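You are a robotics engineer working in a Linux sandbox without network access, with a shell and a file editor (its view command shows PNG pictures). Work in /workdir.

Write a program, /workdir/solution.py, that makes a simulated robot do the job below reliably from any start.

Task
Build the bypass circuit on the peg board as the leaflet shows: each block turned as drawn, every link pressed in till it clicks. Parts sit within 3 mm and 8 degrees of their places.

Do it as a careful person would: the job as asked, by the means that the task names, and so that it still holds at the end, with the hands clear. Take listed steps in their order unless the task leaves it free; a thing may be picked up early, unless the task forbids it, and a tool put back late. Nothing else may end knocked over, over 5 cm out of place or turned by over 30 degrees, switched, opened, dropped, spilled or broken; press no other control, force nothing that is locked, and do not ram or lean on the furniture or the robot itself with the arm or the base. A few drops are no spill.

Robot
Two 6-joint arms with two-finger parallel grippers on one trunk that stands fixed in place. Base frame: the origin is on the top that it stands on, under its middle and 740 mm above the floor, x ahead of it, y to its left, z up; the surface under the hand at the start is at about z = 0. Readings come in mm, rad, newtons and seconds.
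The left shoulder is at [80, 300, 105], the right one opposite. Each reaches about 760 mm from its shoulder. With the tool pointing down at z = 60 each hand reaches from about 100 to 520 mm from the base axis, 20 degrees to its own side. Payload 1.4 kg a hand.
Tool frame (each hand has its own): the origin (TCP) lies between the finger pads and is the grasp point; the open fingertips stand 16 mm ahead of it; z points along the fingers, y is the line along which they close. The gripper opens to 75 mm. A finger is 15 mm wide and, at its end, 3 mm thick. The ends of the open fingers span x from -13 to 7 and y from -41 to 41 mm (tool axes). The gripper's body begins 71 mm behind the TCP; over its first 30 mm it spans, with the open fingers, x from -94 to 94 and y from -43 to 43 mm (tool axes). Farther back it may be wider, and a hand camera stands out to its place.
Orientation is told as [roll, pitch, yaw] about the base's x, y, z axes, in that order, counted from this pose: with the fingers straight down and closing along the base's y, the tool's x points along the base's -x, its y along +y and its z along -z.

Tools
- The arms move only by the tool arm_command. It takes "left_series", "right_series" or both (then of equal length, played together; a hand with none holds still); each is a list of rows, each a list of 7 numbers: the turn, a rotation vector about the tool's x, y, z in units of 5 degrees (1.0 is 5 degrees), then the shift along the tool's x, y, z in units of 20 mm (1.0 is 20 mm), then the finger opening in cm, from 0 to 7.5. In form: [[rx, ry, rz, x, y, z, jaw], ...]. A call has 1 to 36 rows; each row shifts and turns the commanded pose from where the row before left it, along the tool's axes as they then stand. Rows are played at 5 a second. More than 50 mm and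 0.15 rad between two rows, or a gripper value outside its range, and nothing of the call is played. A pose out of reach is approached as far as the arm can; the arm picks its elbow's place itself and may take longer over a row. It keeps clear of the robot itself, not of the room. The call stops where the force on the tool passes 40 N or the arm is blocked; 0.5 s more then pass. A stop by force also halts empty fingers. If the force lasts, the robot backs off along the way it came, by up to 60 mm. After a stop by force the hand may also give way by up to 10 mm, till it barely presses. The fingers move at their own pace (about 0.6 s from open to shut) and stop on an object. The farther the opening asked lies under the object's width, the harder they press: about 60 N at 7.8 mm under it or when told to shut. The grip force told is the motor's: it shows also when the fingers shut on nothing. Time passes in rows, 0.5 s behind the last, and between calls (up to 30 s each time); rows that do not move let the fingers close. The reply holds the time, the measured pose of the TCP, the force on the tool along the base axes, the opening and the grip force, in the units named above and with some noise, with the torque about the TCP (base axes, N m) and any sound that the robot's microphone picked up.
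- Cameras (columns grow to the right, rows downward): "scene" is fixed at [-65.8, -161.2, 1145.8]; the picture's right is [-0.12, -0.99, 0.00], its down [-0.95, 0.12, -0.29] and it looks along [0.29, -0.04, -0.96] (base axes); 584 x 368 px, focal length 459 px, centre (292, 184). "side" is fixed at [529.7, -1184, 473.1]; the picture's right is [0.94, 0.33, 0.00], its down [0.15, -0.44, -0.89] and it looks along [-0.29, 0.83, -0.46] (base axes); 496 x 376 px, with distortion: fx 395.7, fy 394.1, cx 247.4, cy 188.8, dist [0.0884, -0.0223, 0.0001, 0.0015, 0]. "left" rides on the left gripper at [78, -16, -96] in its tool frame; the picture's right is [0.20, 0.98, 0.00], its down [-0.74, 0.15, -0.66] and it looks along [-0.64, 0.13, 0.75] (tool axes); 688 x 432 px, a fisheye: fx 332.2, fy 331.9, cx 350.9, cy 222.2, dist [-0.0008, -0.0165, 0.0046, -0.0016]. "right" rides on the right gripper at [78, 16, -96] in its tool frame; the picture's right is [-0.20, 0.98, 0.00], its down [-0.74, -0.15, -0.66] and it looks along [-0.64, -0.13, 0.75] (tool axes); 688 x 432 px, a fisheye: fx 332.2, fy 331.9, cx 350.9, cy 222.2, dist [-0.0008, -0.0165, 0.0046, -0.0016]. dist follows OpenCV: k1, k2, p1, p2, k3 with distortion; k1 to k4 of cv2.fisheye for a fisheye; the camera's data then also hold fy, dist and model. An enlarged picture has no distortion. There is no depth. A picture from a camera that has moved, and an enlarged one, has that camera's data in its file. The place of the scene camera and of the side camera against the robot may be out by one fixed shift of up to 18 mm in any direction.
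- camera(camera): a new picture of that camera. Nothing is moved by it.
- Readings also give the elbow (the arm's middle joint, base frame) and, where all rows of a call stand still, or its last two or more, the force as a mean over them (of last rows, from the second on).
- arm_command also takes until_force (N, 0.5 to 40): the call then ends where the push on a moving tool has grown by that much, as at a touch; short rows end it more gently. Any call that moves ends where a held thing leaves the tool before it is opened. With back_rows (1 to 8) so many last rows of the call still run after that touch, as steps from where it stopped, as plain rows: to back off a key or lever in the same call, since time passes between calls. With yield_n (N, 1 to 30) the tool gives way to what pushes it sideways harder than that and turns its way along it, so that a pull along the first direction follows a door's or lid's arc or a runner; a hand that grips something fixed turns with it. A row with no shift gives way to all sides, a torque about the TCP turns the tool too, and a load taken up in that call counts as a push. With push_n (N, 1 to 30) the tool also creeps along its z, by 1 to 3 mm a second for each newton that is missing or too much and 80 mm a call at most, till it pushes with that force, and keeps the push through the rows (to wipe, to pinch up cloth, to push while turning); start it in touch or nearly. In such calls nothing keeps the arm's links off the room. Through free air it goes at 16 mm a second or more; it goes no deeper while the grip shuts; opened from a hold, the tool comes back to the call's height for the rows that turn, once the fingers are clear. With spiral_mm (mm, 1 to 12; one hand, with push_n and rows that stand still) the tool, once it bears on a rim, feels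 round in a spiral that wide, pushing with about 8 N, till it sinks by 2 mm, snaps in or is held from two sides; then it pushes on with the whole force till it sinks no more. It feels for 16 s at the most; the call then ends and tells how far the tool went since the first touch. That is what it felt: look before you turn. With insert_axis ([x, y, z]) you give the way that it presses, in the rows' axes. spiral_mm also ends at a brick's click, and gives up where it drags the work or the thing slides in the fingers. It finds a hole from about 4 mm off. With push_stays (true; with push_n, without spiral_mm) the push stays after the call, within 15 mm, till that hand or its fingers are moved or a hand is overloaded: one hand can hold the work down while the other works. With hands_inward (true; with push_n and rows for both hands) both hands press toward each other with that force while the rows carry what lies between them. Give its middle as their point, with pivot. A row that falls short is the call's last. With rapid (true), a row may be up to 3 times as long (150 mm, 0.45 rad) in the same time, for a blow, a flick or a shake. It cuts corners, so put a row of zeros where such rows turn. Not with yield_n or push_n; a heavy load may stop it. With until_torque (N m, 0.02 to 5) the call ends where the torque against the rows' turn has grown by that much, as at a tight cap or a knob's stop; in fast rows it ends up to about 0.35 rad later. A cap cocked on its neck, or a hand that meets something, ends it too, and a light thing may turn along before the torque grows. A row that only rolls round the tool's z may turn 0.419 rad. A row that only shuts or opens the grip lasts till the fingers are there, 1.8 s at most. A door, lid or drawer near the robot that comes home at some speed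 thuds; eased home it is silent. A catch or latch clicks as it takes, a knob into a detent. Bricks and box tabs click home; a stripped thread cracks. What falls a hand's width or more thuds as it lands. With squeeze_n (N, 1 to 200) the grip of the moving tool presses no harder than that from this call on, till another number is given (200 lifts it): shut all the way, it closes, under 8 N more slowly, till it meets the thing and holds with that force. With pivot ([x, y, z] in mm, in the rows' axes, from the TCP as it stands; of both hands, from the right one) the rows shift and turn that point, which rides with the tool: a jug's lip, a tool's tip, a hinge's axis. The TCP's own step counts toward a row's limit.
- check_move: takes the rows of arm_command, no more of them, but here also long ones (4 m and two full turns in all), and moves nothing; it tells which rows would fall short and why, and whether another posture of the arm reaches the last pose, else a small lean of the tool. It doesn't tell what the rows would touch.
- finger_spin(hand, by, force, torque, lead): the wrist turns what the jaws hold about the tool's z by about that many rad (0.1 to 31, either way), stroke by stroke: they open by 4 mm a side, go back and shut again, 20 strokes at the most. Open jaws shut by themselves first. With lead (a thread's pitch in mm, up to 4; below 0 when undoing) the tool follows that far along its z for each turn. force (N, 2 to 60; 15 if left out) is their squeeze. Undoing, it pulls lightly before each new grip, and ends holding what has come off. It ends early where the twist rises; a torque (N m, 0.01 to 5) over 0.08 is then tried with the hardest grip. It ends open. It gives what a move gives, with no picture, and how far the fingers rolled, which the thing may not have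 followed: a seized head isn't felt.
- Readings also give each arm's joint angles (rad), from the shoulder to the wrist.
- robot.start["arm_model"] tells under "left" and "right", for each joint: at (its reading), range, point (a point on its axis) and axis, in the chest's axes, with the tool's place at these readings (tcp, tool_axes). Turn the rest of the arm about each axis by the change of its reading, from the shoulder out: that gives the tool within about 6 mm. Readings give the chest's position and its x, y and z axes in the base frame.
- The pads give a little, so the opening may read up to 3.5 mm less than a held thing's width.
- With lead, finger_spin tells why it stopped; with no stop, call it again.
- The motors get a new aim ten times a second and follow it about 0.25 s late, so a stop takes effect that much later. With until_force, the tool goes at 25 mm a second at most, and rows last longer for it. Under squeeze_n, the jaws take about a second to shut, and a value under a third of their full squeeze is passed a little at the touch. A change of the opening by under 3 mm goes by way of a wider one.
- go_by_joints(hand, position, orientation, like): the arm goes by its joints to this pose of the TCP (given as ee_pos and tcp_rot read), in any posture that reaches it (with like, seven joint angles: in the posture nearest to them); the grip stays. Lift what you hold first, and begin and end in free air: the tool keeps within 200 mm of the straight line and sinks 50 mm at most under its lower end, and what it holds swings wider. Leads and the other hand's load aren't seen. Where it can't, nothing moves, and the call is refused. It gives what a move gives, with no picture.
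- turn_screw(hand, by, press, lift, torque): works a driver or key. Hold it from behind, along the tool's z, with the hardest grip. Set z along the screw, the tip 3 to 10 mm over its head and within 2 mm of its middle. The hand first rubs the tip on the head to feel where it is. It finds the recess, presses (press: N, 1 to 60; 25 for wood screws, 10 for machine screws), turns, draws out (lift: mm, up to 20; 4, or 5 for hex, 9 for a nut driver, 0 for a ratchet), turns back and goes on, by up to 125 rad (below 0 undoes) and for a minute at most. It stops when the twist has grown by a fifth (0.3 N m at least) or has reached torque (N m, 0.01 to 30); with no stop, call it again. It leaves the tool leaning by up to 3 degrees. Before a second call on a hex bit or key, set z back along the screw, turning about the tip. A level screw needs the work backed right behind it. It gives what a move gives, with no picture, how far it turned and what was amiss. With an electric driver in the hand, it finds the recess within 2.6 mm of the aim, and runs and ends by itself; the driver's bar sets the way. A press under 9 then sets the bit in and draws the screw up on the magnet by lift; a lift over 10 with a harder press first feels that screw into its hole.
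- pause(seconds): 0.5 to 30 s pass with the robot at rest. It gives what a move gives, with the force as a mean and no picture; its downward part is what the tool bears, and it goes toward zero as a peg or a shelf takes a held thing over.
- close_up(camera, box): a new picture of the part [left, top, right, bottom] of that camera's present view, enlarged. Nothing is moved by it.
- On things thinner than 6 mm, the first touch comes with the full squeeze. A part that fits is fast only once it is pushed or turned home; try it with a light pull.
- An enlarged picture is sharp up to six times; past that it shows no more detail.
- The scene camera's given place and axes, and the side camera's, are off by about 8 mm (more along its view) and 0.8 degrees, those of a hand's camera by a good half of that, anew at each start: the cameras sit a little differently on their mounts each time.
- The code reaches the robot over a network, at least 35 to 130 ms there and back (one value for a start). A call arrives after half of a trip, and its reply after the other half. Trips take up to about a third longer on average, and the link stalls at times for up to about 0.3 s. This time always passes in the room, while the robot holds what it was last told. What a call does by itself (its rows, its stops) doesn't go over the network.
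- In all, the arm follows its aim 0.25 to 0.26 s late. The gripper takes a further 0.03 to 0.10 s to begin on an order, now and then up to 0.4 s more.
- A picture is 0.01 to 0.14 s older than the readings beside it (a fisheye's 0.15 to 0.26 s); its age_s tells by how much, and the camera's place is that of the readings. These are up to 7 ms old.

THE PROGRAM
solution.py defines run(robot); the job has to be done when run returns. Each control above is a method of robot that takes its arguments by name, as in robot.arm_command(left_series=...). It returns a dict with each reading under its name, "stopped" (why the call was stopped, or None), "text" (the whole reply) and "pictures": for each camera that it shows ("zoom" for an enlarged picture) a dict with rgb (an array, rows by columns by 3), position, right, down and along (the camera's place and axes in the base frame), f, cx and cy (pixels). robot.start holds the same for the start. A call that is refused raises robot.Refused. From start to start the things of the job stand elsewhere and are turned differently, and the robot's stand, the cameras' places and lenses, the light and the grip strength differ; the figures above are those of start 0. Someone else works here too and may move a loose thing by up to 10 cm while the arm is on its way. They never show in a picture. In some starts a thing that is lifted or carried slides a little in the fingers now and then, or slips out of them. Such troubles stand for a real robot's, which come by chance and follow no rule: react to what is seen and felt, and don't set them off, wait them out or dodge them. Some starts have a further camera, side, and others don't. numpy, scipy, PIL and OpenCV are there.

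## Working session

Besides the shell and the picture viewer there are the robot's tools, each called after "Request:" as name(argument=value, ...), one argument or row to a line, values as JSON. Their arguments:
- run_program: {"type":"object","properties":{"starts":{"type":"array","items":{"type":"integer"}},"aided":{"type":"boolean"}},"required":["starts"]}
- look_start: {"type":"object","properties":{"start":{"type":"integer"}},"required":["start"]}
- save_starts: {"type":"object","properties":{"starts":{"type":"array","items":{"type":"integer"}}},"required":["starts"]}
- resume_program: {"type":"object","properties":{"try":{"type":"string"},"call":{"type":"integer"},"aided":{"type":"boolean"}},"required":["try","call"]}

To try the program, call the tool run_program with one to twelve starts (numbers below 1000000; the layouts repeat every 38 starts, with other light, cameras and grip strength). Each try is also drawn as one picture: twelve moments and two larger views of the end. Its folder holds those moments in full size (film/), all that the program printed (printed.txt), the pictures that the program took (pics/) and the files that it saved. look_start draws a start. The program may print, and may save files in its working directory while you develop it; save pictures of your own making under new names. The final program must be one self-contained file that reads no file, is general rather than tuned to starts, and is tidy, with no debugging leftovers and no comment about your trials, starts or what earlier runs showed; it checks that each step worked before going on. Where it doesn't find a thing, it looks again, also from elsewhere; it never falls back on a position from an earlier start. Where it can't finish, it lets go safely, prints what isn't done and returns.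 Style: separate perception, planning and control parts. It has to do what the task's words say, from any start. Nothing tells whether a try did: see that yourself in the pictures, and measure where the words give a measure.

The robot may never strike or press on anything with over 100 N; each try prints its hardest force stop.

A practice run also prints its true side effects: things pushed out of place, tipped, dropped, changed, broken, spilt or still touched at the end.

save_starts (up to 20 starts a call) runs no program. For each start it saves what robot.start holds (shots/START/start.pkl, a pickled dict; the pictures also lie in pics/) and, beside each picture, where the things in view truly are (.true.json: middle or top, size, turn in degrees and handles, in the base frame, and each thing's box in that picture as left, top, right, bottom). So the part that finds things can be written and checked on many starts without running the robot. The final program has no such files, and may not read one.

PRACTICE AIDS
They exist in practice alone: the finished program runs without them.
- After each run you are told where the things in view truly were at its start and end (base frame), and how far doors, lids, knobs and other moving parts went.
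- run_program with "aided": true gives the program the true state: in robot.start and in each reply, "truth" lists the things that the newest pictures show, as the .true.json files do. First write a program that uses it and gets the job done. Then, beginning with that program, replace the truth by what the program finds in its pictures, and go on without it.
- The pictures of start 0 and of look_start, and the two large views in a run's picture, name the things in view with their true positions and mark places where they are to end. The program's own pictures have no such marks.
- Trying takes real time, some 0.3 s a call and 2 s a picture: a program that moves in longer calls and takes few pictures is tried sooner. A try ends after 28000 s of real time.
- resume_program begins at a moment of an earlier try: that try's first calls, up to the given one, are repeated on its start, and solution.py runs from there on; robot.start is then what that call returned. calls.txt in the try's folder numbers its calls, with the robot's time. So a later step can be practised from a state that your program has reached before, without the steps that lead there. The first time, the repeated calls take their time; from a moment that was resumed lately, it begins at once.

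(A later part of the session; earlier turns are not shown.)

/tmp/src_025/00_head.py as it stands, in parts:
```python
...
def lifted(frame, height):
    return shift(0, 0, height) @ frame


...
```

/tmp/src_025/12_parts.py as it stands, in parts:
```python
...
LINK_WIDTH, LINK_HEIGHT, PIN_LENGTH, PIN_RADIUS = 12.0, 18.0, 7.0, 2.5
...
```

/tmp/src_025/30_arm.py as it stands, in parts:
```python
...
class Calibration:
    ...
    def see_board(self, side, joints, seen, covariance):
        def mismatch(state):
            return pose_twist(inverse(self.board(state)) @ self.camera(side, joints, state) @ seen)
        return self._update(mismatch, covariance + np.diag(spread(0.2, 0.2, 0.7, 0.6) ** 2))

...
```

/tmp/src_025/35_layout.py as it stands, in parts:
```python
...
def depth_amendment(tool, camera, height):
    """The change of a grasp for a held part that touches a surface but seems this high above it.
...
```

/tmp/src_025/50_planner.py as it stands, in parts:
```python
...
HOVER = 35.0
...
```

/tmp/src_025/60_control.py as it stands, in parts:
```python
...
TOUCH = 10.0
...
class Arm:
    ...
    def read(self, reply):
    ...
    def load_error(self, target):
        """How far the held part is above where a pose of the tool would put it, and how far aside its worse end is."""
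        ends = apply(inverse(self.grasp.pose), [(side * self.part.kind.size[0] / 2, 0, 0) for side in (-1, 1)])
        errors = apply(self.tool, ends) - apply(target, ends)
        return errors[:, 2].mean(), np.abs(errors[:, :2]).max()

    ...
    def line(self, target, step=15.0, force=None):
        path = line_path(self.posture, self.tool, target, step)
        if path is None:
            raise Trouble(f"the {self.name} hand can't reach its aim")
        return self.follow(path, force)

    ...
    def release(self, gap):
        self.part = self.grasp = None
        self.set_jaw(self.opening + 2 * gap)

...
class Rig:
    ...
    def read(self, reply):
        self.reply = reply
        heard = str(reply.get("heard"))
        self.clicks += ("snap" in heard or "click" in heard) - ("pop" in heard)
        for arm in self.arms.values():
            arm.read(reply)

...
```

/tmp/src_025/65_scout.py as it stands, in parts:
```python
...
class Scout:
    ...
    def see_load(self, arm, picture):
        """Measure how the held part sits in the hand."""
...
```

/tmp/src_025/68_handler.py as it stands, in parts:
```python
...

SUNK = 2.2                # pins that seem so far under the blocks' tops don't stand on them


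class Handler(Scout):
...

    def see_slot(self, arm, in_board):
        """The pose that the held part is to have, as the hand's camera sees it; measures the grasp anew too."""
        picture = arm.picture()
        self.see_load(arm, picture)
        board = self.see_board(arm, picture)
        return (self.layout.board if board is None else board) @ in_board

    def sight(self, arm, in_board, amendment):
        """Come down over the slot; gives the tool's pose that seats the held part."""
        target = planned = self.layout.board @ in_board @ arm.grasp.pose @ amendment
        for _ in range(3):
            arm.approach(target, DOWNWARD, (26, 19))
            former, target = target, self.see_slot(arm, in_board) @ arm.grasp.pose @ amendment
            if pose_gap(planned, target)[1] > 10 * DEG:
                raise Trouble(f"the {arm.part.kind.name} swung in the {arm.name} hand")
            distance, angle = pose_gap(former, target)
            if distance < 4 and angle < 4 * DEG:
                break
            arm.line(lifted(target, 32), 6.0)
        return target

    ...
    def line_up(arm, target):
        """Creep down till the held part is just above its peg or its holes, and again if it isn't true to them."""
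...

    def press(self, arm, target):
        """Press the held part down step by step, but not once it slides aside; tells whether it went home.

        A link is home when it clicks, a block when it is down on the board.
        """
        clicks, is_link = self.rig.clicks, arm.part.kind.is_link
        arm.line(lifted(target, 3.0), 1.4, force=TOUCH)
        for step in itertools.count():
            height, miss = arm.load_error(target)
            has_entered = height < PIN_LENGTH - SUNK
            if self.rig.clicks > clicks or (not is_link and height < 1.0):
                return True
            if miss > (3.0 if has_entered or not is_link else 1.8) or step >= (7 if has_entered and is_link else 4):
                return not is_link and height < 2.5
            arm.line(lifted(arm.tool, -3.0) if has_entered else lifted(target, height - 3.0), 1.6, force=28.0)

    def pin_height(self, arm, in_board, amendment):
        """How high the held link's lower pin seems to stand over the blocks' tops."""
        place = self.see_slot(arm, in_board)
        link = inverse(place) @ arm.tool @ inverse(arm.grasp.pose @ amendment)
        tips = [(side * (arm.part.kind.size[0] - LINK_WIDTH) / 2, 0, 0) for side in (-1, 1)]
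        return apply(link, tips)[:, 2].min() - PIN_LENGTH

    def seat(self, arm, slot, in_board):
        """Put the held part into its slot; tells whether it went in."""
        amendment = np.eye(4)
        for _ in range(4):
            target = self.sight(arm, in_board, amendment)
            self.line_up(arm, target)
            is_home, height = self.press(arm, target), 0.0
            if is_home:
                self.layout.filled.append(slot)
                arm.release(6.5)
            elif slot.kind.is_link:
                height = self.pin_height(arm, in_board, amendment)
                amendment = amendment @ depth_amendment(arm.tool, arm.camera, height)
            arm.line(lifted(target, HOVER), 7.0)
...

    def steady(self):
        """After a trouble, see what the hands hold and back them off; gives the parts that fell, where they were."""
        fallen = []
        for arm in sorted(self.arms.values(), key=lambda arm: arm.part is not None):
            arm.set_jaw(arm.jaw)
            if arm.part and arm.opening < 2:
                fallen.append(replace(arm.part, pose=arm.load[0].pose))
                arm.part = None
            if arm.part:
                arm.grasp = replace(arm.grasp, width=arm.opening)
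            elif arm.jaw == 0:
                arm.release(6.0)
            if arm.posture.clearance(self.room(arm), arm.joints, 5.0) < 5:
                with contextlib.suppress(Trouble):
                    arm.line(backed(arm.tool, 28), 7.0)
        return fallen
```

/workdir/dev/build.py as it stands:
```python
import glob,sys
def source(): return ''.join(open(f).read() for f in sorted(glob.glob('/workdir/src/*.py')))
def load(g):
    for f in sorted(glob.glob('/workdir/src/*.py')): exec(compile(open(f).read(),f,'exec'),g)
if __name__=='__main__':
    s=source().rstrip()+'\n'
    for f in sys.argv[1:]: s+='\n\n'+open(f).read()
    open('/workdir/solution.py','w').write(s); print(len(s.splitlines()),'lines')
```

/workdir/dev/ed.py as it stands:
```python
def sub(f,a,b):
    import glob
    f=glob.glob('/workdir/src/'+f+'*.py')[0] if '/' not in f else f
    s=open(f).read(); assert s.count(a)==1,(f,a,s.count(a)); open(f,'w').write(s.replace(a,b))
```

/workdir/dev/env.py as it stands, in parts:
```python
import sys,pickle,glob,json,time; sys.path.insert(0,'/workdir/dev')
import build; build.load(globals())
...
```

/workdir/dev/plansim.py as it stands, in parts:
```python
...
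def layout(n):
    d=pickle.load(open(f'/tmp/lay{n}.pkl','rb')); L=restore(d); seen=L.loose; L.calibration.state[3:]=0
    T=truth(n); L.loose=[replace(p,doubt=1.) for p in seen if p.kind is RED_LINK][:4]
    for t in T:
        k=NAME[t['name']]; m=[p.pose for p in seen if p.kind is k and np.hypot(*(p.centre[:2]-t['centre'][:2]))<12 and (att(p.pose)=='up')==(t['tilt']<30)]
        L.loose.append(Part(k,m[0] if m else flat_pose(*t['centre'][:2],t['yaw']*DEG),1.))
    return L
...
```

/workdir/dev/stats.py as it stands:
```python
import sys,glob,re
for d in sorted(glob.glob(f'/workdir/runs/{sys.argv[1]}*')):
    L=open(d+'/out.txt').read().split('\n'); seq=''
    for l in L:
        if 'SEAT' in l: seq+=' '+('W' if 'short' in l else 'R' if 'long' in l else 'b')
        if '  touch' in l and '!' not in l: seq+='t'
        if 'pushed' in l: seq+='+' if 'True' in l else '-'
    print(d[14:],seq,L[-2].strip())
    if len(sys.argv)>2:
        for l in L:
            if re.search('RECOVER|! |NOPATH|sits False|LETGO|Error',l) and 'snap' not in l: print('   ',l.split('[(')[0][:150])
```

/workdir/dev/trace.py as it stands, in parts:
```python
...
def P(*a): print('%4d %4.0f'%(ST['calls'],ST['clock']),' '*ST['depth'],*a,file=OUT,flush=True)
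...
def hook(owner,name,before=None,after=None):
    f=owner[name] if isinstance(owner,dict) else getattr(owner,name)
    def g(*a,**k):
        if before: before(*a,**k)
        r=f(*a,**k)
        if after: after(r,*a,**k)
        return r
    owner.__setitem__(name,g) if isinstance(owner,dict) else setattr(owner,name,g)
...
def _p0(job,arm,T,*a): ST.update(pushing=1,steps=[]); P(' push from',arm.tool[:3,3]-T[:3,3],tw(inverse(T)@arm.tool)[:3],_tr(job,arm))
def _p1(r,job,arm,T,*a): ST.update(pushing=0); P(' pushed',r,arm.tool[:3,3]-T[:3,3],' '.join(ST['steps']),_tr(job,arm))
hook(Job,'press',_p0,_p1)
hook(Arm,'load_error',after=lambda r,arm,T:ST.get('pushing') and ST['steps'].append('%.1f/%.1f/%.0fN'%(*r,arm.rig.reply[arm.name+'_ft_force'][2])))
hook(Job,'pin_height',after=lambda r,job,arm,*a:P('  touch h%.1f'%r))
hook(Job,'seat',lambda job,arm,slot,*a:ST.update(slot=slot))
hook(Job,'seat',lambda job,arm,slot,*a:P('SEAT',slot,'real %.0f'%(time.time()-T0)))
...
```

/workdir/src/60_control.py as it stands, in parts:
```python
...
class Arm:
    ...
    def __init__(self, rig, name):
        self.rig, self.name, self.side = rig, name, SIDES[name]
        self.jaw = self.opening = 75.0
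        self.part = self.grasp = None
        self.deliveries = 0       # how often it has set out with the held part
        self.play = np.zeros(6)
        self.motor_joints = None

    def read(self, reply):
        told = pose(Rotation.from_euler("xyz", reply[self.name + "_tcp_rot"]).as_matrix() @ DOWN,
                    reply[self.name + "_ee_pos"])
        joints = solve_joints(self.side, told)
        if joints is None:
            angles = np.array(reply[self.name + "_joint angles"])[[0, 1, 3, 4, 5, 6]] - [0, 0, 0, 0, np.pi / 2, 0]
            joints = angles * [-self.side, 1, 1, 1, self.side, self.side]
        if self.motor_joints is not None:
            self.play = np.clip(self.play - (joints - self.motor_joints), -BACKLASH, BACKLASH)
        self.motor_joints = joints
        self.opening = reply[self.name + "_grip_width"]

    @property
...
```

```bash
cd /workdir; python3 dev/stats.py 025 v | cut -c1-200; echo; grep -h -B2 "pushed False" runs/025*/out.txt | grep -v "board p" | cut -c1-200; grep -h "offered\|ROLLED" runs/02[35]*/out.txt; grep -n "40 N\|passes\|force" runs/025_start4/calls.txt | grep -v until_force | head -5 | cut -c1-300;  grep -h pushed runs/02[35]*/out.txt | grep "[23][0-9]N" | cut -c1-200
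```

```text
025_start1  b+ b+ b+ b+ b+ b+ b+ b+ b+ b+ W+ W+ W+ R+ W+ W+ R+ R+ W+ R+ 968 1597  END real 1546
     717 1120  RECOVER the long link slipped in the right hand 
     718 1121    ! stopped in row 2 (right hand): the held thing left the tool  None [[-1.3, -0.2, 0.3]]
     765 1207  RECOVER the short link isn't where it was 
     828 1333    ! stopped in row 21 (right hand): the held thing left the tool  None [[0.3, -0.8, -0.1]]
     828 1333  RECOVER the short link slipped in the right hand 
025_start12  b+ b+ b+ b+ b+ b+ b+ b+ b+ b+ R-t W+ R+ R+ W-t+ W+ W+ W+ R+ W+ R+ 990 1616  END real 1506
     310  587  RECOVER the sensor block isn't where it was 
     509  890  RECOVER the long link at (36, -90) on the board didn't go in 
     548  952    ! stopped in row 23 (right hand): the held thing left the tool  None [[0.9, -0.2, -0.3]]
     548  952  RECOVER the long link slipped in the right hand 
025_start4  b+ b+ b+ b+ b+ b+ b+ b+ b+ b+ R+ R+ W+ W+ R+ W+ R+ W+ W+ W+ 817 1151  END real 1133
     360  545    ! stopped in row 2 (right hand): touch  10.0 [[0.3, -1.0, 2.4]]
025_start5  b+ b+ b+ b+ b+ b+ b+ b+ b+ b+ R+ W+ W+ W+ R+ R+ R+ W+ W-t W+ W+ 1202 2018  END real 1901
     245  437    ! stopped in row 2 (right hand): touch  10.0 [[0.1, 0.0, 4.5]]
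     572  953    ! stopped in row 24 (right hand): the held thing left the tool  None [[1.0, 0.9, 0.7]]
     572  953  RECOVER the short link slipped in the right hand 
     581  972  RECOVER the short link isn't where it was 
     888 1483  RECOVER the short link slipped in the right hand 
     889 1484    ! stopped in row 1 (right hand): the held thing left the tool  None [[-0.4, 0.2, -0.1]]
    1037 1731  RECOVER the short link at (72, 0) on the board didn't go in 

 499  878   push from [-0.2  0.  12.5] [-0.1  0.3 -0. ] 
 505  887   pushed False [-3.2 -0.7  0.2] 4.6/0.1/6N 4.1/0.3/11N 3.2/0.4/17N 2.7/0.9/20N 2.0/1.5/24N 0.2/3.2/26N 
--
 671 1123   push from [-0.5 -0.  10.8] [-0.2 -0.2 -0.2] [ 0.  0. 11.  0.  1.]
 673 1126   pushed False [ 1.3 -1.7  6. ] 6.6/1.4/6N 6.0/2.1/15N [ 1. -2.  7.  1.  0.]
--
1026 1719   push from [-0.8 -0.5  9.7] [ 0.1 -0.1  0.2] [-1. -2.  9.  0.  1.]
1033 1728   pushed False [ 0.  -2.4  0.6] 6.5/0.5/9N 4.9/0.5/13N 4.2/0.8/15N 3.7/1.1/17N 2.9/1.5/20N 2.6/2.4/21N 0.8/3.0/26N [ 2. -4.  7.  0.  2.]
 692 1120   offered p691 [ 3.  -2.4  3.5]
 826 1368   offered p825 [-0.4 -3.7  2.4]
 795 1240   offered p794 [ 1.2 -0.7  1.2]
 916 1424   offered p915 [ 0.6 -0.5  0.2]
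 857 1378   offered p856 [ 2.1 -1.1  1.2]
 841 1368   offered p840 [ 6.7 -0.5  1.8]
 714 1174   offered p713 [0.7 2.  0.3]
 800 1328   offered p799 [-3.  -0.2 -0.2]
 851 1420   offered p850 [0.9 0.6 2.7]
 916 1524   offered p915 [-1.2  1.7  1.1]
1001 1678   offered p1000 [ 3.4  7.5 -3.7]
1158 1924   offered p1157 [ 2.4 -1.3 -2.1]
 505  887   pushed False [-3.2 -0.7  0.2] 4.6/0.1/6N 4.1/0.3/11N 3.2/0.4/17N 2.7/0.9/20N 2.0/1.5/24N 0.2/3.2/26N 
 658  933   pushed True [ 1.8 -0.2 -2.6] 5.2/1.0/2N 4.8/1.1/9N 3.8/0.9/16N 2.6/1.1/23N 0.5/1.5/24N -1.5/2.3/29N -2.3/2.5/36N -2.5/2.3/-2N 
1033 1728   pushed False [ 0.  -2.4  0.6] 6.5/0.5/9N 4.9/0.5/13N 4.2/0.8/15N 3.7/1.1/17N 2.9/1.5/20N 2.6/2.4/21N 0.8/3.0/26N [ 2. -4.  7.  0.  2.]
```

```bash
cd /workdir; python3 - <<'EOF'
import glob,re
for d in sorted(glob.glob('runs/02[35]*')):
    for l in open(d+'/out.txt'):
        if 'SEAT' in l: k=l.split()[3][:3]
        if 'pushed' in l:
            s=re.findall(r'(-?[\d.]+)/([\d.]+)/(-?\d+)N',l)
            if max(int(x[2]) for x in s)>=11 or len(s)>4: print(d[5:],l.split()[0],k,'True' in l,' '.join('/'.join(x) for x in s))
EOF
awk '$1>=1015 && $1<=1100' runs/025_start5/out.txt | grep -v " board p" | cut -c1-150 | head -32; awk '$1>=490 && $1<=552' runs/025_start12/out.txt | grep -v " board p" | cut -c1-150
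```

```text
023_start12 202 out False 5.9/0.1/3 5.8/0.3/7 4.8/1.0/9 4.3/1.3/11 3.8/1.4/13
023_start13 199 out True 3.7/0.3/1 1.0/0.7/0 -0.6/0.4/11
023_start19 548 sho True 6.0/0.4/0 2.7/0.3/2 1.9/0.1/5 0.2/0.8/11 -0.6/0.6/13
023_start19 735 sho True 4.6/0.4/-1 1.5/0.4/2 0.1/0.6/11
023_start19 860 sho False 6.3/0.9/-0 4.5/1.0/0 0.9/0.4/0 -2.0/0.5/1 -3.3/0.4/2 -4.3/0.3/10 -5.1/0.6/10 -6.2/1.3/14
025_start1 297 elb True 3.4/1.6/1 1.2/1.6/0 -0.6/1.4/12
025_start1 625 sho True 7.3/0.3/9 6.9/0.4/13 6.4/0.5/14 0.6/0.8/8
025_start1 958 lon True 2.6/0.3/0 0.9/0.2/4 -0.7/0.6/13
025_start12 176 out True 8.9/1.4/-0 5.7/0.7/0 3.4/0.6/-1 1.0/0.6/-0 -1.1/1.1/7
025_start12 505 lon False 4.6/0.1/6 4.1/0.3/11 3.2/0.4/17 2.7/0.9/20 2.0/1.5/24 0.2/3.2/26
025_start12 579 sho True 3.0/0.4/1 1.4/0.7/8 0.3/1.1/14
025_start12 673 sho False 6.6/1.4/6 6.0/2.1/15
025_start12 690 sho True 2.8/0.8/0 1.8/0.8/1 0.4/0.6/11
025_start12 870 lon True 4.8/0.3/1 3.0/0.6/-0 1.1/0.6/2 -1.4/0.8/11
025_start4 546 lon True 4.4/0.6/0 1.8/0.5/1 -0.5/0.3/11
025_start4 658 lon True 5.2/1.0/2 4.8/1.1/9 3.8/0.9/16 2.6/1.1/23 0.5/1.5/24 -1.5/2.3/29 -2.3/2.5/36 -2.5/2.3/-2
025_start5 968 sho True 7.9/0.9/4 7.7/0.9/5 7.4/0.7/12 1.3/1.3/2
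025_start5 1033 sho False 6.5/0.5/9 4.9/0.5/13 4.2/0.8/15 3.7/1.1/17 2.9/1.5/20 2.6/2.4/21 0.8/3.0/26
1016 1710  SEAT short link at (72, 0) on the board real 1607
1021 1713   load p1020 10.8 m [ 0.  0.  0.  0. -0.  0.]
1026 1719   push from [-0.8 -0.5  9.7] [ 0.1 -0.1  0.2] [-1. -2.  9.  0.  1.]
1033 1728   pushed False [ 0.  -2.4  0.6] 6.5/0.5/9N 4.9/0.5/13N 4.2/0.8/15N 3.7/1.1/17N 2.9/1.5/20N 2.6/2.4/21N 0.8/3.0/26N [ 2. -4.  7.  0.  2.]
1036 1729   load p1035 10.8 m [-0.1  1.   0.  -0.5  0.   0.3]
1036 1729    touch h-5.6
1037 1731  RECOVER the short link at (72, 0) on the board didn't go in [(10.8, array([416.8, -37.2,  70.4])), (63.0, array([-109.9, -492.1,  158.2]))]
1043 1736   load p1042 10.8 m [0. 0. 0. 0. 0. 0.]
1044 1741  SETDOWN [330. 150.   0.] up
1047 1742   load p1046 10.8 m [0. 0. 0. 0. 0. 0.]
1053 1752  CHECKALL
1060 1776  INSPECT [415.4 -47.5  23. ]
1063 1779   parts p1063 2s
1067 1789   parts p1067 3s
1067 1789  plan 0s 2 ('R', 'sho(330,150,12 up 0 s160)', 'axis', 1, 'g0.5 c3.2 care0')
1071 1798   parts p1071 1s sho(328,149,13 up -0 s156)
1071 1798  plan 0s 1 ('R', 'sho(328,149,13 up -0 s156)', 'axis', 1, 'g0.5 c1.6 care0')
1076 1806   grip off [-0.  -0.1 -0.2 -0.8 -0.5  0.6]
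1081 1810   load p1080 11.2 new [ 0.  -0.5  0.   1.3  0.1 -2.6]
1082 1812  SETDOWN [290. 130.   0.] up
1085 1813   load p1084 11.2 m [-0. -0.  0.  0.  0. -0.]
1091 1822  plan 0s 2 ('R', 'sho(290,130,12 up 0 s156)', 'axis', 1, 'g0.5 c2.3 care0')
1094 1825   parts p1094 1s sho(289,131,12 up -0 s130)
1094 1825  plan 0s 1 ('R', 'sho(289,131,12 up -0 s130)', 'axis', 1, 'g0.5 c2.3 care0')
1099 1832   grip off [ 0.2  0.4  0.6  2.  -2.5  0.1]
 490  867   load p489 11.1 new [-0.1 -3.5 -0.4 -1.1 -0.2  3. ]
 491  871  SEAT long link at (36, -90) on the board real 800
 496  875   load p495 11.1 m [-0.  0.  0.  0.  0.  0.]
 499  878   push from [-0.2  0.  12.5] [-0.1  0.3 -0. ] 
 505  887   pushed False [-3.2 -0.7  0.2] 4.6/0.1/6N 4.1/0.3/11N 3.2/0.4/17N 2.7/0.9/20N 2.0/1.5/24N 0.2/3.2/26N 
 508  888   load p507 10.8 m [ 1.1  1.8  0.6  1.1  0.7 -3.1]
 508  888    touch h-4.5
 509  890  RECOVER the long link at (36, -90) on the board didn't go in [(55.2, array([-109.2,  488.1,  154.6])), (10.8, array([ 399.9, -188.4,   70.9
 514  893   load p513 10.8 m [ 0.  0. -0.  0. -0.  0.]
 515  897  SETDOWN [ 210. -150.    0.] up
 518  898   load p517 10.8 m [ 0.  0. -0. -0.  0. -0.]
 524  908  CHECKALL
 527  911  INSPECT [ 398.6 -189.5   23. ]
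 530  915   parts p530 2s sho(290,-263,13 up 164 s161)
 533  922   parts p533 4s
 533  922  plan 1s 9 ('R', 'lon(186,-467,12 up 76 s211)', 'axis', 1, 'g0.0 c1.4 care0')
 537  935   parts p537 1s lon(185,-470,12 up 76 s209)
 537  935  plan 0s 1 ('R', 'lon(185,-470,12 up 76 s209)', 'axis', 1, 'g0.0 c0.4 care0')
 542  943   grip off [ 0.3  0.1  0.2 -0.5 -0.4 -0.5]
 547  947   load p546 11.1 new [-0.2 -0.5 -0.   0.3  0.1 -1.3]
 548  952    ! stopped in row 23 (right hand): the held thing left the tool  None [[0.9, -0.2, -0.3]]
 548  952  RECOVER the long link slipped in the right hand [(55.2, array([-108.9,  488.2,  155. ])), (0.0, array([ 387.2, -271.8,   77.8]))]
 551  956  LOSE lon(388,-272,66 up 160 s209)
 551  956   forget lon(388,-272,66 up 160 s209)
 551  956  INSPECT [ 388.4 -272.4   66. ]
```

```bash
cd /workdir; awk '$1>=1091 && $1<=1160' runs/025_start5/out.txt | grep -v " board p" | cut -c1-150 | head -22; cat > /tmp/e4.py <<'EOF'
import sys; sys.path.insert(0,'/workdir/dev')
from ed import sub
s=open('/workdir/src/68_handler.py').read()
a=s.index('    def press(self'); b=s.index('    def steady(self)')
new='''    def press(self, arm, target):
        """Press the held part down step by step, but not once it slides aside or stands firm.

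        Gives None when it is home, which a link tells by a click, or else the height at which it got stuck.
        """
        clicks, is_link = self.rig.clicks, arm.part.kind.is_link
        arm.line(lifted(target, 3.0), 1.4, force=TOUCH)
        for steps in itertools.count():
            reading, miss = arm.load_error(target)
            height = reading + WRIST_GIVE * max(0.0, arm.push)
            if self.rig.clicks > clicks or (not is_link and reading < 1.0):
                return None
            has_entered = height < ENTERED
            most_miss, most_push, most_steps = (3.0, 26.0, 7) if has_entered else (1.8 if is_link else 3.0, 14.5, 4)
            if miss > most_miss or arm.push > most_push or steps >= most_steps:
                return None if has_entered and not is_link else height
            arm.line(lifted(arm.tool, -3.0) if has_entered else lifted(target, reading - 3.0), 1.6, force=28.0)

    def seat(self, arm, slot, in_board):
        """Put the held part into its slot; tells whether it went in."""
        amendment = np.eye(4)
        for _ in range(4):
            target = self.sight(arm, in_board, amendment)
            self.line_up(arm, target)
            height = self.press(arm, target)
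            if height is None:
                self.layout.filled.append(slot)
                arm.release(6.5)
            elif slot.kind.is_link:
                amendment = amendment @ depth_amendment(arm.tool, arm.camera, height - PIN_LENGTH)
            arm.line(lifted(target, HOVER), 7.0)
            if height is None or height < ENTERED:
                return height is None
        return False

'''
open('/workdir/src/68_handler.py','w').write(s[:a]+new+s[b:])
sub('68','''SUNK = 2.2                # pins that seem so far under the blocks' tops don't stand on them
''','''WRIST_GIVE = 0.2          # mm for each newton, which the readings don't show
ENTERED = 4.5             # a part that is less high above its place is on its peg or in its holes
''')
sub('68','''    def see_slot(self, arm, in_board):
        """The pose that the held part is to have, as the hand's camera sees it; measures the grasp anew too."""
        picture = arm.picture()
        self.see_load(arm, picture)
        board = self.see_board(arm, picture)
        return (self.layout.board if board is None else board) @ in_board

''','')
sub('68','''            former, target = target, self.see_slot(arm, in_board) @ arm.grasp.pose @ amendment
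''','''            picture = arm.picture()
            self.see_load(arm, picture)
            board = self.see_board(arm, picture)
            former = target
            target = (self.layout.board if board is None else board) @ in_board @ arm.grasp.pose @ amendment
''')
sub('60','''        self.opening = reply[self.name + "_grip_width"]
''','''        self.opening, self.push = reply[self.name + "_grip_width"], reply[self.name + "_ft_force"][2]
''')
sub('60','''        self.part = self.grasp = None
        self.deliveries''','''        self.push = 0.0           # the upward force on the tool
        self.part = self.grasp = None
        self.deliveries''')
t=open('/workdir/dev/trace.py').read()
t=t.replace("hook(Job,'pin_height',after=lambda r,job,arm,*a:P('  touch h%.1f'%r))\n","").replace("P(' pushed',r,","P(' pushed',r is None or 'False h%.1f'%r,")
open('/workdir/dev/trace.py','w').write(t)
EOF
python3 /tmp/e4.py; cd dev; python3 build.py trace.py; python3 lint.py; grep -h "pushed True" ../runs/02[35]*/out.txt | python3 -c "
import sys,re
for l in sys.stdin:
    s=[tuple(map(float,x)) for x in re.findall(r'(-?[\d.]+)/([\d.]+)/(-?\d+)N',l)]
    for i,(h,m,f) in enumerate(s[:-1]):
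        e=h+.2*max(0,f)<4.5
        if (not e and (m>1.8 or f>14.5 or i>=4)) or (e and (m>3 or f>26)): print(l[:150].strip()); break
"
```

```text
1091 1822  plan 0s 2 ('R', 'sho(290,130,12 up 0 s156)', 'axis', 1, 'g0.5 c2.3 care0')
1094 1825   parts p1094 1s sho(289,131,12 up -0 s130)
1094 1825  plan 0s 1 ('R', 'sho(289,131,12 up -0 s130)', 'axis', 1, 'g0.5 c2.3 care0')
1099 1832   grip off [ 0.2  0.4  0.6  2.  -2.5  0.1]
1104 1836   load p1103 10.8 new [ 0.2 -0.3 -0.   0.2  0.  -0.2]
1107 1849  SEAT short link at (72, -60) on the board real 1752
1112 1853   load p1111 10.8 m [-0. -0.  0. -0.  0. -0.]
1123 1866   push from [-0.3 -0.  11.6] [ 0.  -0.2  0.3] [ 0.  0. 12.  0.  1.]
1126 1871   pushed True [-0.7  0.7 -1.1] 2.2/0.6/0N 0.4/0.7/3N -1.1/0.9/7N [0. 0. 0. 0. 0.]
1131 1877  plan 0s 1 ('R', 'sho(331,-267,18 lie 38 s183)', 'axis', 0, 'g0.0 c10.5 care0')
1134 1882   parts p1134 1s sho(331,-268,19 lie 38 s144)
1134 1882  plan 0s 1 ('R', 'sho(331,-268,19 lie 38 s144)', 'axis', 0, 'g0.5 c9.8 care0')
1137 1886   parts p1137 1s sho(331,-268,19 lie 38 s141)
1137 1886  plan 0s 1 ('R', 'sho(331,-268,19 lie 38 s141)', 'axis', 0, 'g0.5 c9.9 care0')
1142 1894   grip off [ 0.3 -0.2  0.2 -0.9 -0.8  0.8]
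1147 1898   load p1146 44.8 new [-0.2  4.5  0.1 -2.9 -0.   1.2]
1147 1898  HANDOVER [260.   0. 140.]
1152 1908   load p1151 44.8 m [ 0.   0.1 -0.  -0.   0.  -0. ]
1158 1924   offered p1157 [ 2.4 -1.3 -2.1]
2472 lines
undefined []
unused ['KINDS', 'PAD_MIDDLE', 'run']
self attrs []
long [374, 494, 1155, 1317, 1618, 1927]
447  775   pushed True [ 0.5  0.5 -0.8] 5.8/2.0/8N 3.8/2.1/8N -0.8/0.6/7N
369  673   pushed True [ 0.1  0.5 -1.5] 7.4/2.7/-1N 2.4/0.8/-0N 1.1/0.4/0N -1.5/0.6/5N
658  933   pushed True [ 1.8 -0.2 -2.6] 5.2/1.0/2N 4.8/1.1/9N 3.8/0.9/16N 2.6/1.1/23N 0.5/1.5/24N -1.5/2.3/29N -2.3/2.5/36N -2.5/2.3/-2N
```

```bash
cd /workdir; ls; cd dev; python3 build.py trace.py; wc -l ../solution.py src/* 2>/dev/null; ls
```

```text
dev
pics
runs
shots
solution.py
src
start0
2472 lines
  2472 ../solution.py
  2472 total
__pycache__
boardfit.pkl
boardfit2.pkl
build.py
data.py
dims.py
ed.py
env.py
errm.py
errm2.py
errm3.py
errm4.py
errm5.py
exp1.py
exp2.py
exp3.py
exp4.py
exp5.py
expbase.py
fing0.py
fing1.py
fitboard.py
hand.py
hints.py
inhand.py
kin.py
lib0.py
linkm.py
lint.py
loads.py
m1.png
m2.png
mont.py
ortho0.py
plansim.py
pushes.py
pushtruth.py
refit.py
rl.py
sag.py
scenes.py
selfm.py
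selfm2.py
selfm3.py
selfm4.py
servo.py
showlog.py
stats.py
t.py
t2.py
t3.py
t4.py
t5.py
trace.py
why.py
```

Request:
run_program(
  starts=[6,7,16,18],
  aided=true,
)

```text
start 6: the program ran to its end; ended at 1198 s after 821 calls; force stops 0; side effects: none; picture: runs/026_start6/film.png
truly, at the start (base frame, mm): inlet block middle [378.0, 224.0, 9.0], turned -133.0 degrees; outlet block middle [581.0, 4.0, 9.0], turned -159.0 degrees; tee block middle [196.0, -14.0, 9.0], turned 13.0 degrees; tee block middle [365.0, -33.0, 9.0], turned 50.0 degrees; coil block middle [102.0, -181.0, 9.0], turned -151.0 degrees; sensor block middle [440.0, -82.0, 9.0], turned 79.0 degrees; elbow block middle [87.0, 8.0, 9.0], turned 37.0 degrees; elbow block middle [470.0, 45.0, 9.0], turned 8.0 degrees; elbow block middle [275.0, -80.0, 9.0], turned 5.0 degrees; elbow block middle [124.0, 100.0, 9.0], turned -131.0 degrees; short link middle [274.0, -398.0, 9.0], turned -56.0 degrees; short link middle [196.0, -278.0, 9.0], turned 4.0 degrees; short link middle [334.0, -677.0, 9.0], turned -127.0 degrees; short link middle [181.0, -638.0, 9.0], turned 28.0 degrees; short link middle [285.0, -621.0, 11.0], turned -116.0 degrees; short link middle [497.0, -441.0, 9.0], turned 0.0 degrees
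truly, at the end (base frame, mm): inlet block middle [360.0, -160.0, 21.0], turned -91.0 degrees; outlet block middle [360.0, -280.0, 21.0], turned -90.0 degrees; tee block middle [360.0, -220.0, 21.0], turned -89.0 degrees; tee block middle [360.0, -340.0, 21.0], turned -90.0 degrees; coil block middle [432.0, -280.0, 21.0], turned -90.0 degrees; sensor block middle [288.0, -280.0, 21.0], turned 90.0 degrees; elbow block middle [432.0, -340.0, 21.0], turned 90.0 degrees; elbow block middle [288.0, -220.0, 21.0], turned -90.0 degrees; elbow block middle [288.0, -340.0, 21.0], turned 0.0 degrees; elbow block middle [432.0, -220.0, 21.0], turned -180.0 degrees; short link middle [360.0, -310.0, 32.0], turned 90.0 degrees; short link middle [360.0, -190.0, 32.0], turned 90.0 degrees; short link middle [288.0, -310.0, 32.0], turned 90.0 degrees; short link middle [432.0, -310.0, 32.0], turned 90.0 degrees; short link middle [432.0, -250.0, 32.0], turned 90.0 degrees; short link middle [288.0, -250.0, 32.0], turned 90.0 degrees
Trouble: the inlet block slipped in the right hand.
The circuit is built.

start 7: the program ran to its end; ended at 1206 s after 771 calls; force stops 0; side effects: none; picture: runs/026_start7/film.png
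truly, at the start (base frame, mm): inlet block middle [151.0, 14.0, 9.0], turned -92.0 degrees; outlet block middle [332.0, 175.0, 9.0], turned -170.0 degrees; tee block middle [201.0, 474.0, 9.0], turned 42.0 degrees; tee block middle [535.0, 293.0, 9.0], turned -56.0 degrees; coil block middle [284.0, 251.0, 9.0], turned 98.0 degrees; sensor block middle [315.0, 379.0, 9.0], turned -53.0 degrees; elbow block middle [187.0, 220.0, 9.0], turned 7.0 degrees; elbow block middle [392.0, 299.0, 9.0], turned -83.0 degrees; elbow block middle [419.0, 162.0, 9.0], turned 13.0 degrees; elbow block middle [347.0, 477.0, 9.0], turned -147.0 degrees; short link middle [253.0, -158.0, 9.0], turned -143.0 degrees; short link middle [116.0, -96.0, 9.0], turned -31.0 degrees; short link middle [45.0, -141.0, 9.0], turned -77.0 degrees; short link middle [85.0, -46.0, 9.0], turned -176.0 degrees; short link middle [228.0, -397.0, 9.0], turned 20.0 degrees; short link middle [330.0, -434.0, 9.0], turned -111.0 degrees
truly, at the end (base frame, mm): inlet block middle [310.0, 90.0, 21.0], turned -90.0 degrees; outlet block middle [310.0, -30.0, 21.0], turned -89.0 degrees; tee block middle [310.0, -90.0, 21.0], turned -90.0 degrees; tee block middle [310.0, 30.0, 21.0], turned -89.0 degrees; coil block middle [382.0, -30.0, 21.0], turned 90.0 degrees; sensor block middle [238.0, -30.0, 21.0], turned -90.0 degrees; elbow block middle [238.0, 30.0, 21.0], turned -90.0 degrees; elbow block middle [382.0, 30.0, 21.0], turned 180.0 degrees; elbow block middle [238.0, -90.0, 21.0], turned 0.0 degrees; elbow block middle [382.0, -90.0, 21.0], turned 90.0 degrees; short link middle [310.0, 60.0, 32.0], turned -90.0 degrees; short link middle [310.0, -60.0, 32.0], turned -91.0 degrees; short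 link middle [382.0, 0.0, 32.0], turned -90.0 degrees; short link middle [382.0, -60.0, 32.0], turned -90.0 degrees; short link middle [238.0, 0.0, 32.0], turned 90.0 degrees; short link middle [238.0, -60.0, 32.0], turned 90.0 degrees
The circuit is built.

start 16: the program ran to its end; ended at 1295 s after 850 calls; force stops 0; side effects: none; picture: runs/026_start16/film.png
truly, at the start (base frame, mm): inlet block middle [288.0, -44.0, 9.0], turned 162.0 degrees; outlet block middle [431.0, 98.0, 9.0], turned 18.0 degrees; tee block middle [279.0, 83.0, 9.0], turned 54.0 degrees; tee block middle [150.0, -211.0, 9.0], turned 142.0 degrees; coil block middle [191.0, -32.0, 9.0], turned -159.0 degrees; sensor block middle [500.0, -103.0, 9.0], turned -163.0 degrees; elbow block middle [111.0, -31.0, 9.0], turned 85.0 degrees; elbow block middle [107.0, 156.0, 9.0], turned -31.0 degrees; elbow block middle [535.0, 38.0, 9.0], turned -116.0 degrees; elbow block middle [266.0, 248.0, 9.0], turned 177.0 degrees; short link middle [578.0, -550.0, 9.0], turned 40.0 degrees; short link middle [418.0, -636.0, 9.0], turned 17.0 degrees; short link middle [238.0, -338.0, 11.0], turned -177.0 degrees; short link middle [511.0, -394.0, 9.0], turned -129.0 degrees; short link middle [306.0, -673.0, 9.0], turned 117.0 degrees; short link middle [138.0, -518.0, 9.0], turned 179.0 degrees
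truly, at the end (base frame, mm): inlet block middle [360.0, -160.0, 21.0], turned -90.0 degrees; outlet block middle [360.0, -280.0, 21.0], turned -90.0 degrees; tee block middle [360.0, -340.0, 21.0], turned -90.0 degrees; tee block middle [360.0, -220.0, 21.0], turned -90.0 degrees; coil block middle [432.0, -280.0, 21.0], turned 91.0 degrees; sensor block middle [288.0, -280.0, 21.0], turned -91.0 degrees; elbow block middle [432.0, -220.0, 21.0], turned 180.0 degrees; elbow block middle [288.0, -340.0, 21.0], turned 1.0 degrees; elbow block middle [288.0, -220.0, 21.0], turned -90.0 degrees; elbow block middle [432.0, -340.0, 21.0], turned 89.0 degrees; short link middle [432.0, -310.0, 32.0], turned -90.0 degrees; short link middle [432.0, -250.0, 32.0], turned -91.0 degrees; short link middle [288.0, -250.0, 32.0], turned -89.0 degrees; short link middle [288.0, -310.0, 32.0], turned -90.0 degrees; short link middle [360.0, -310.0, 32.0], turned 89.0 degrees; short link middle [360.0, -190.0, 32.0], turned -89.0 degrees
Trouble: the right hand met something on its way.
Trouble: there is no place for the elbow block as it is held.
Trouble: there is no place for the elbow block as it is held.
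Trouble: there is no place for the elbow block as it is held.
The circuit is built.

start 18: the program ran to its end; ended at 1395 s after 888 calls; force stops 0; side effects: none; picture: runs/026_start18/film.png
truly, at the start (base frame, mm): inlet block middle [463.0, 109.0, 9.0], turned 81.0 degrees; outlet block middle [186.0, -143.0, 9.0], turned -97.0 degrees; tee block middle [187.0, -1.0, 9.0], turned 115.0 degrees; tee block middle [443.0, 37.0, 9.0], turned 82.0 degrees; coil block middle [231.0, 213.0, 9.0], turned 23.0 degrees; sensor block middle [435.0, -47.0, 9.0], turned -88.0 degrees; elbow block middle [342.0, 131.0, 9.0], turned 117.0 degrees; elbow block middle [532.0, -12.0, 9.0], turned 73.0 degrees; elbow block middle [264.0, -15.0, 9.0], turned 81.0 degrees; elbow block middle [336.0, 0.0, 9.0], turned 149.0 degrees; short link middle [213.0, -225.0, 9.0], turned -14.0 degrees; short link middle [117.0, -592.0, 9.0], turned 81.0 degrees; short link middle [442.0, -636.0, 9.0], turned -9.0 degrees; short link middle [489.0, -350.0, 9.0], turned 79.0 degrees; short link middle [193.0, -402.0, 9.0], turned -145.0 degrees; short link middle [324.0, -395.0, 9.0], turned 98.0 degrees
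truly, at the end (base frame, mm): inlet block middle [360.0, -160.0, 21.0], turned -90.0 degrees; outlet block middle [360.0, -280.0, 21.0], turned -90.0 degrees; tee block middle [360.0, -340.0, 21.0], turned -90.0 degrees; tee block middle [360.0, -220.0, 21.0], turned -90.0 degrees; coil block middle [432.0, -280.0, 21.0], turned -90.0 degrees; sensor block middle [288.0, -280.0, 21.0], turned -90.0 degrees; elbow block middle [288.0, -220.0, 21.0], turned -90.0 degrees; elbow block middle [288.0, -340.0, 21.0], turned 0.0 degrees; elbow block middle [432.0, -340.0, 21.0], turned 90.0 degrees; elbow block middle [432.0, -220.0, 21.0], turned 180.0 degrees; short link middle [288.0, -310.0, 32.0], turned -90.0 degrees; short link middle [360.0, -310.0, 32.0], turned -90.0 degrees; short link middle [432.0, -310.0, 32.0], turned -90.0 degrees; short link middle [288.0, -250.0, 32.0], turned 91.0 degrees; short link middle [360.0, -190.0, 32.0], turned -89.0 degrees; short link middle [432.0, -250.0, 32.0], turned 90.0 degrees
Trouble: the short link isn't where it was.
The circuit is built.
```

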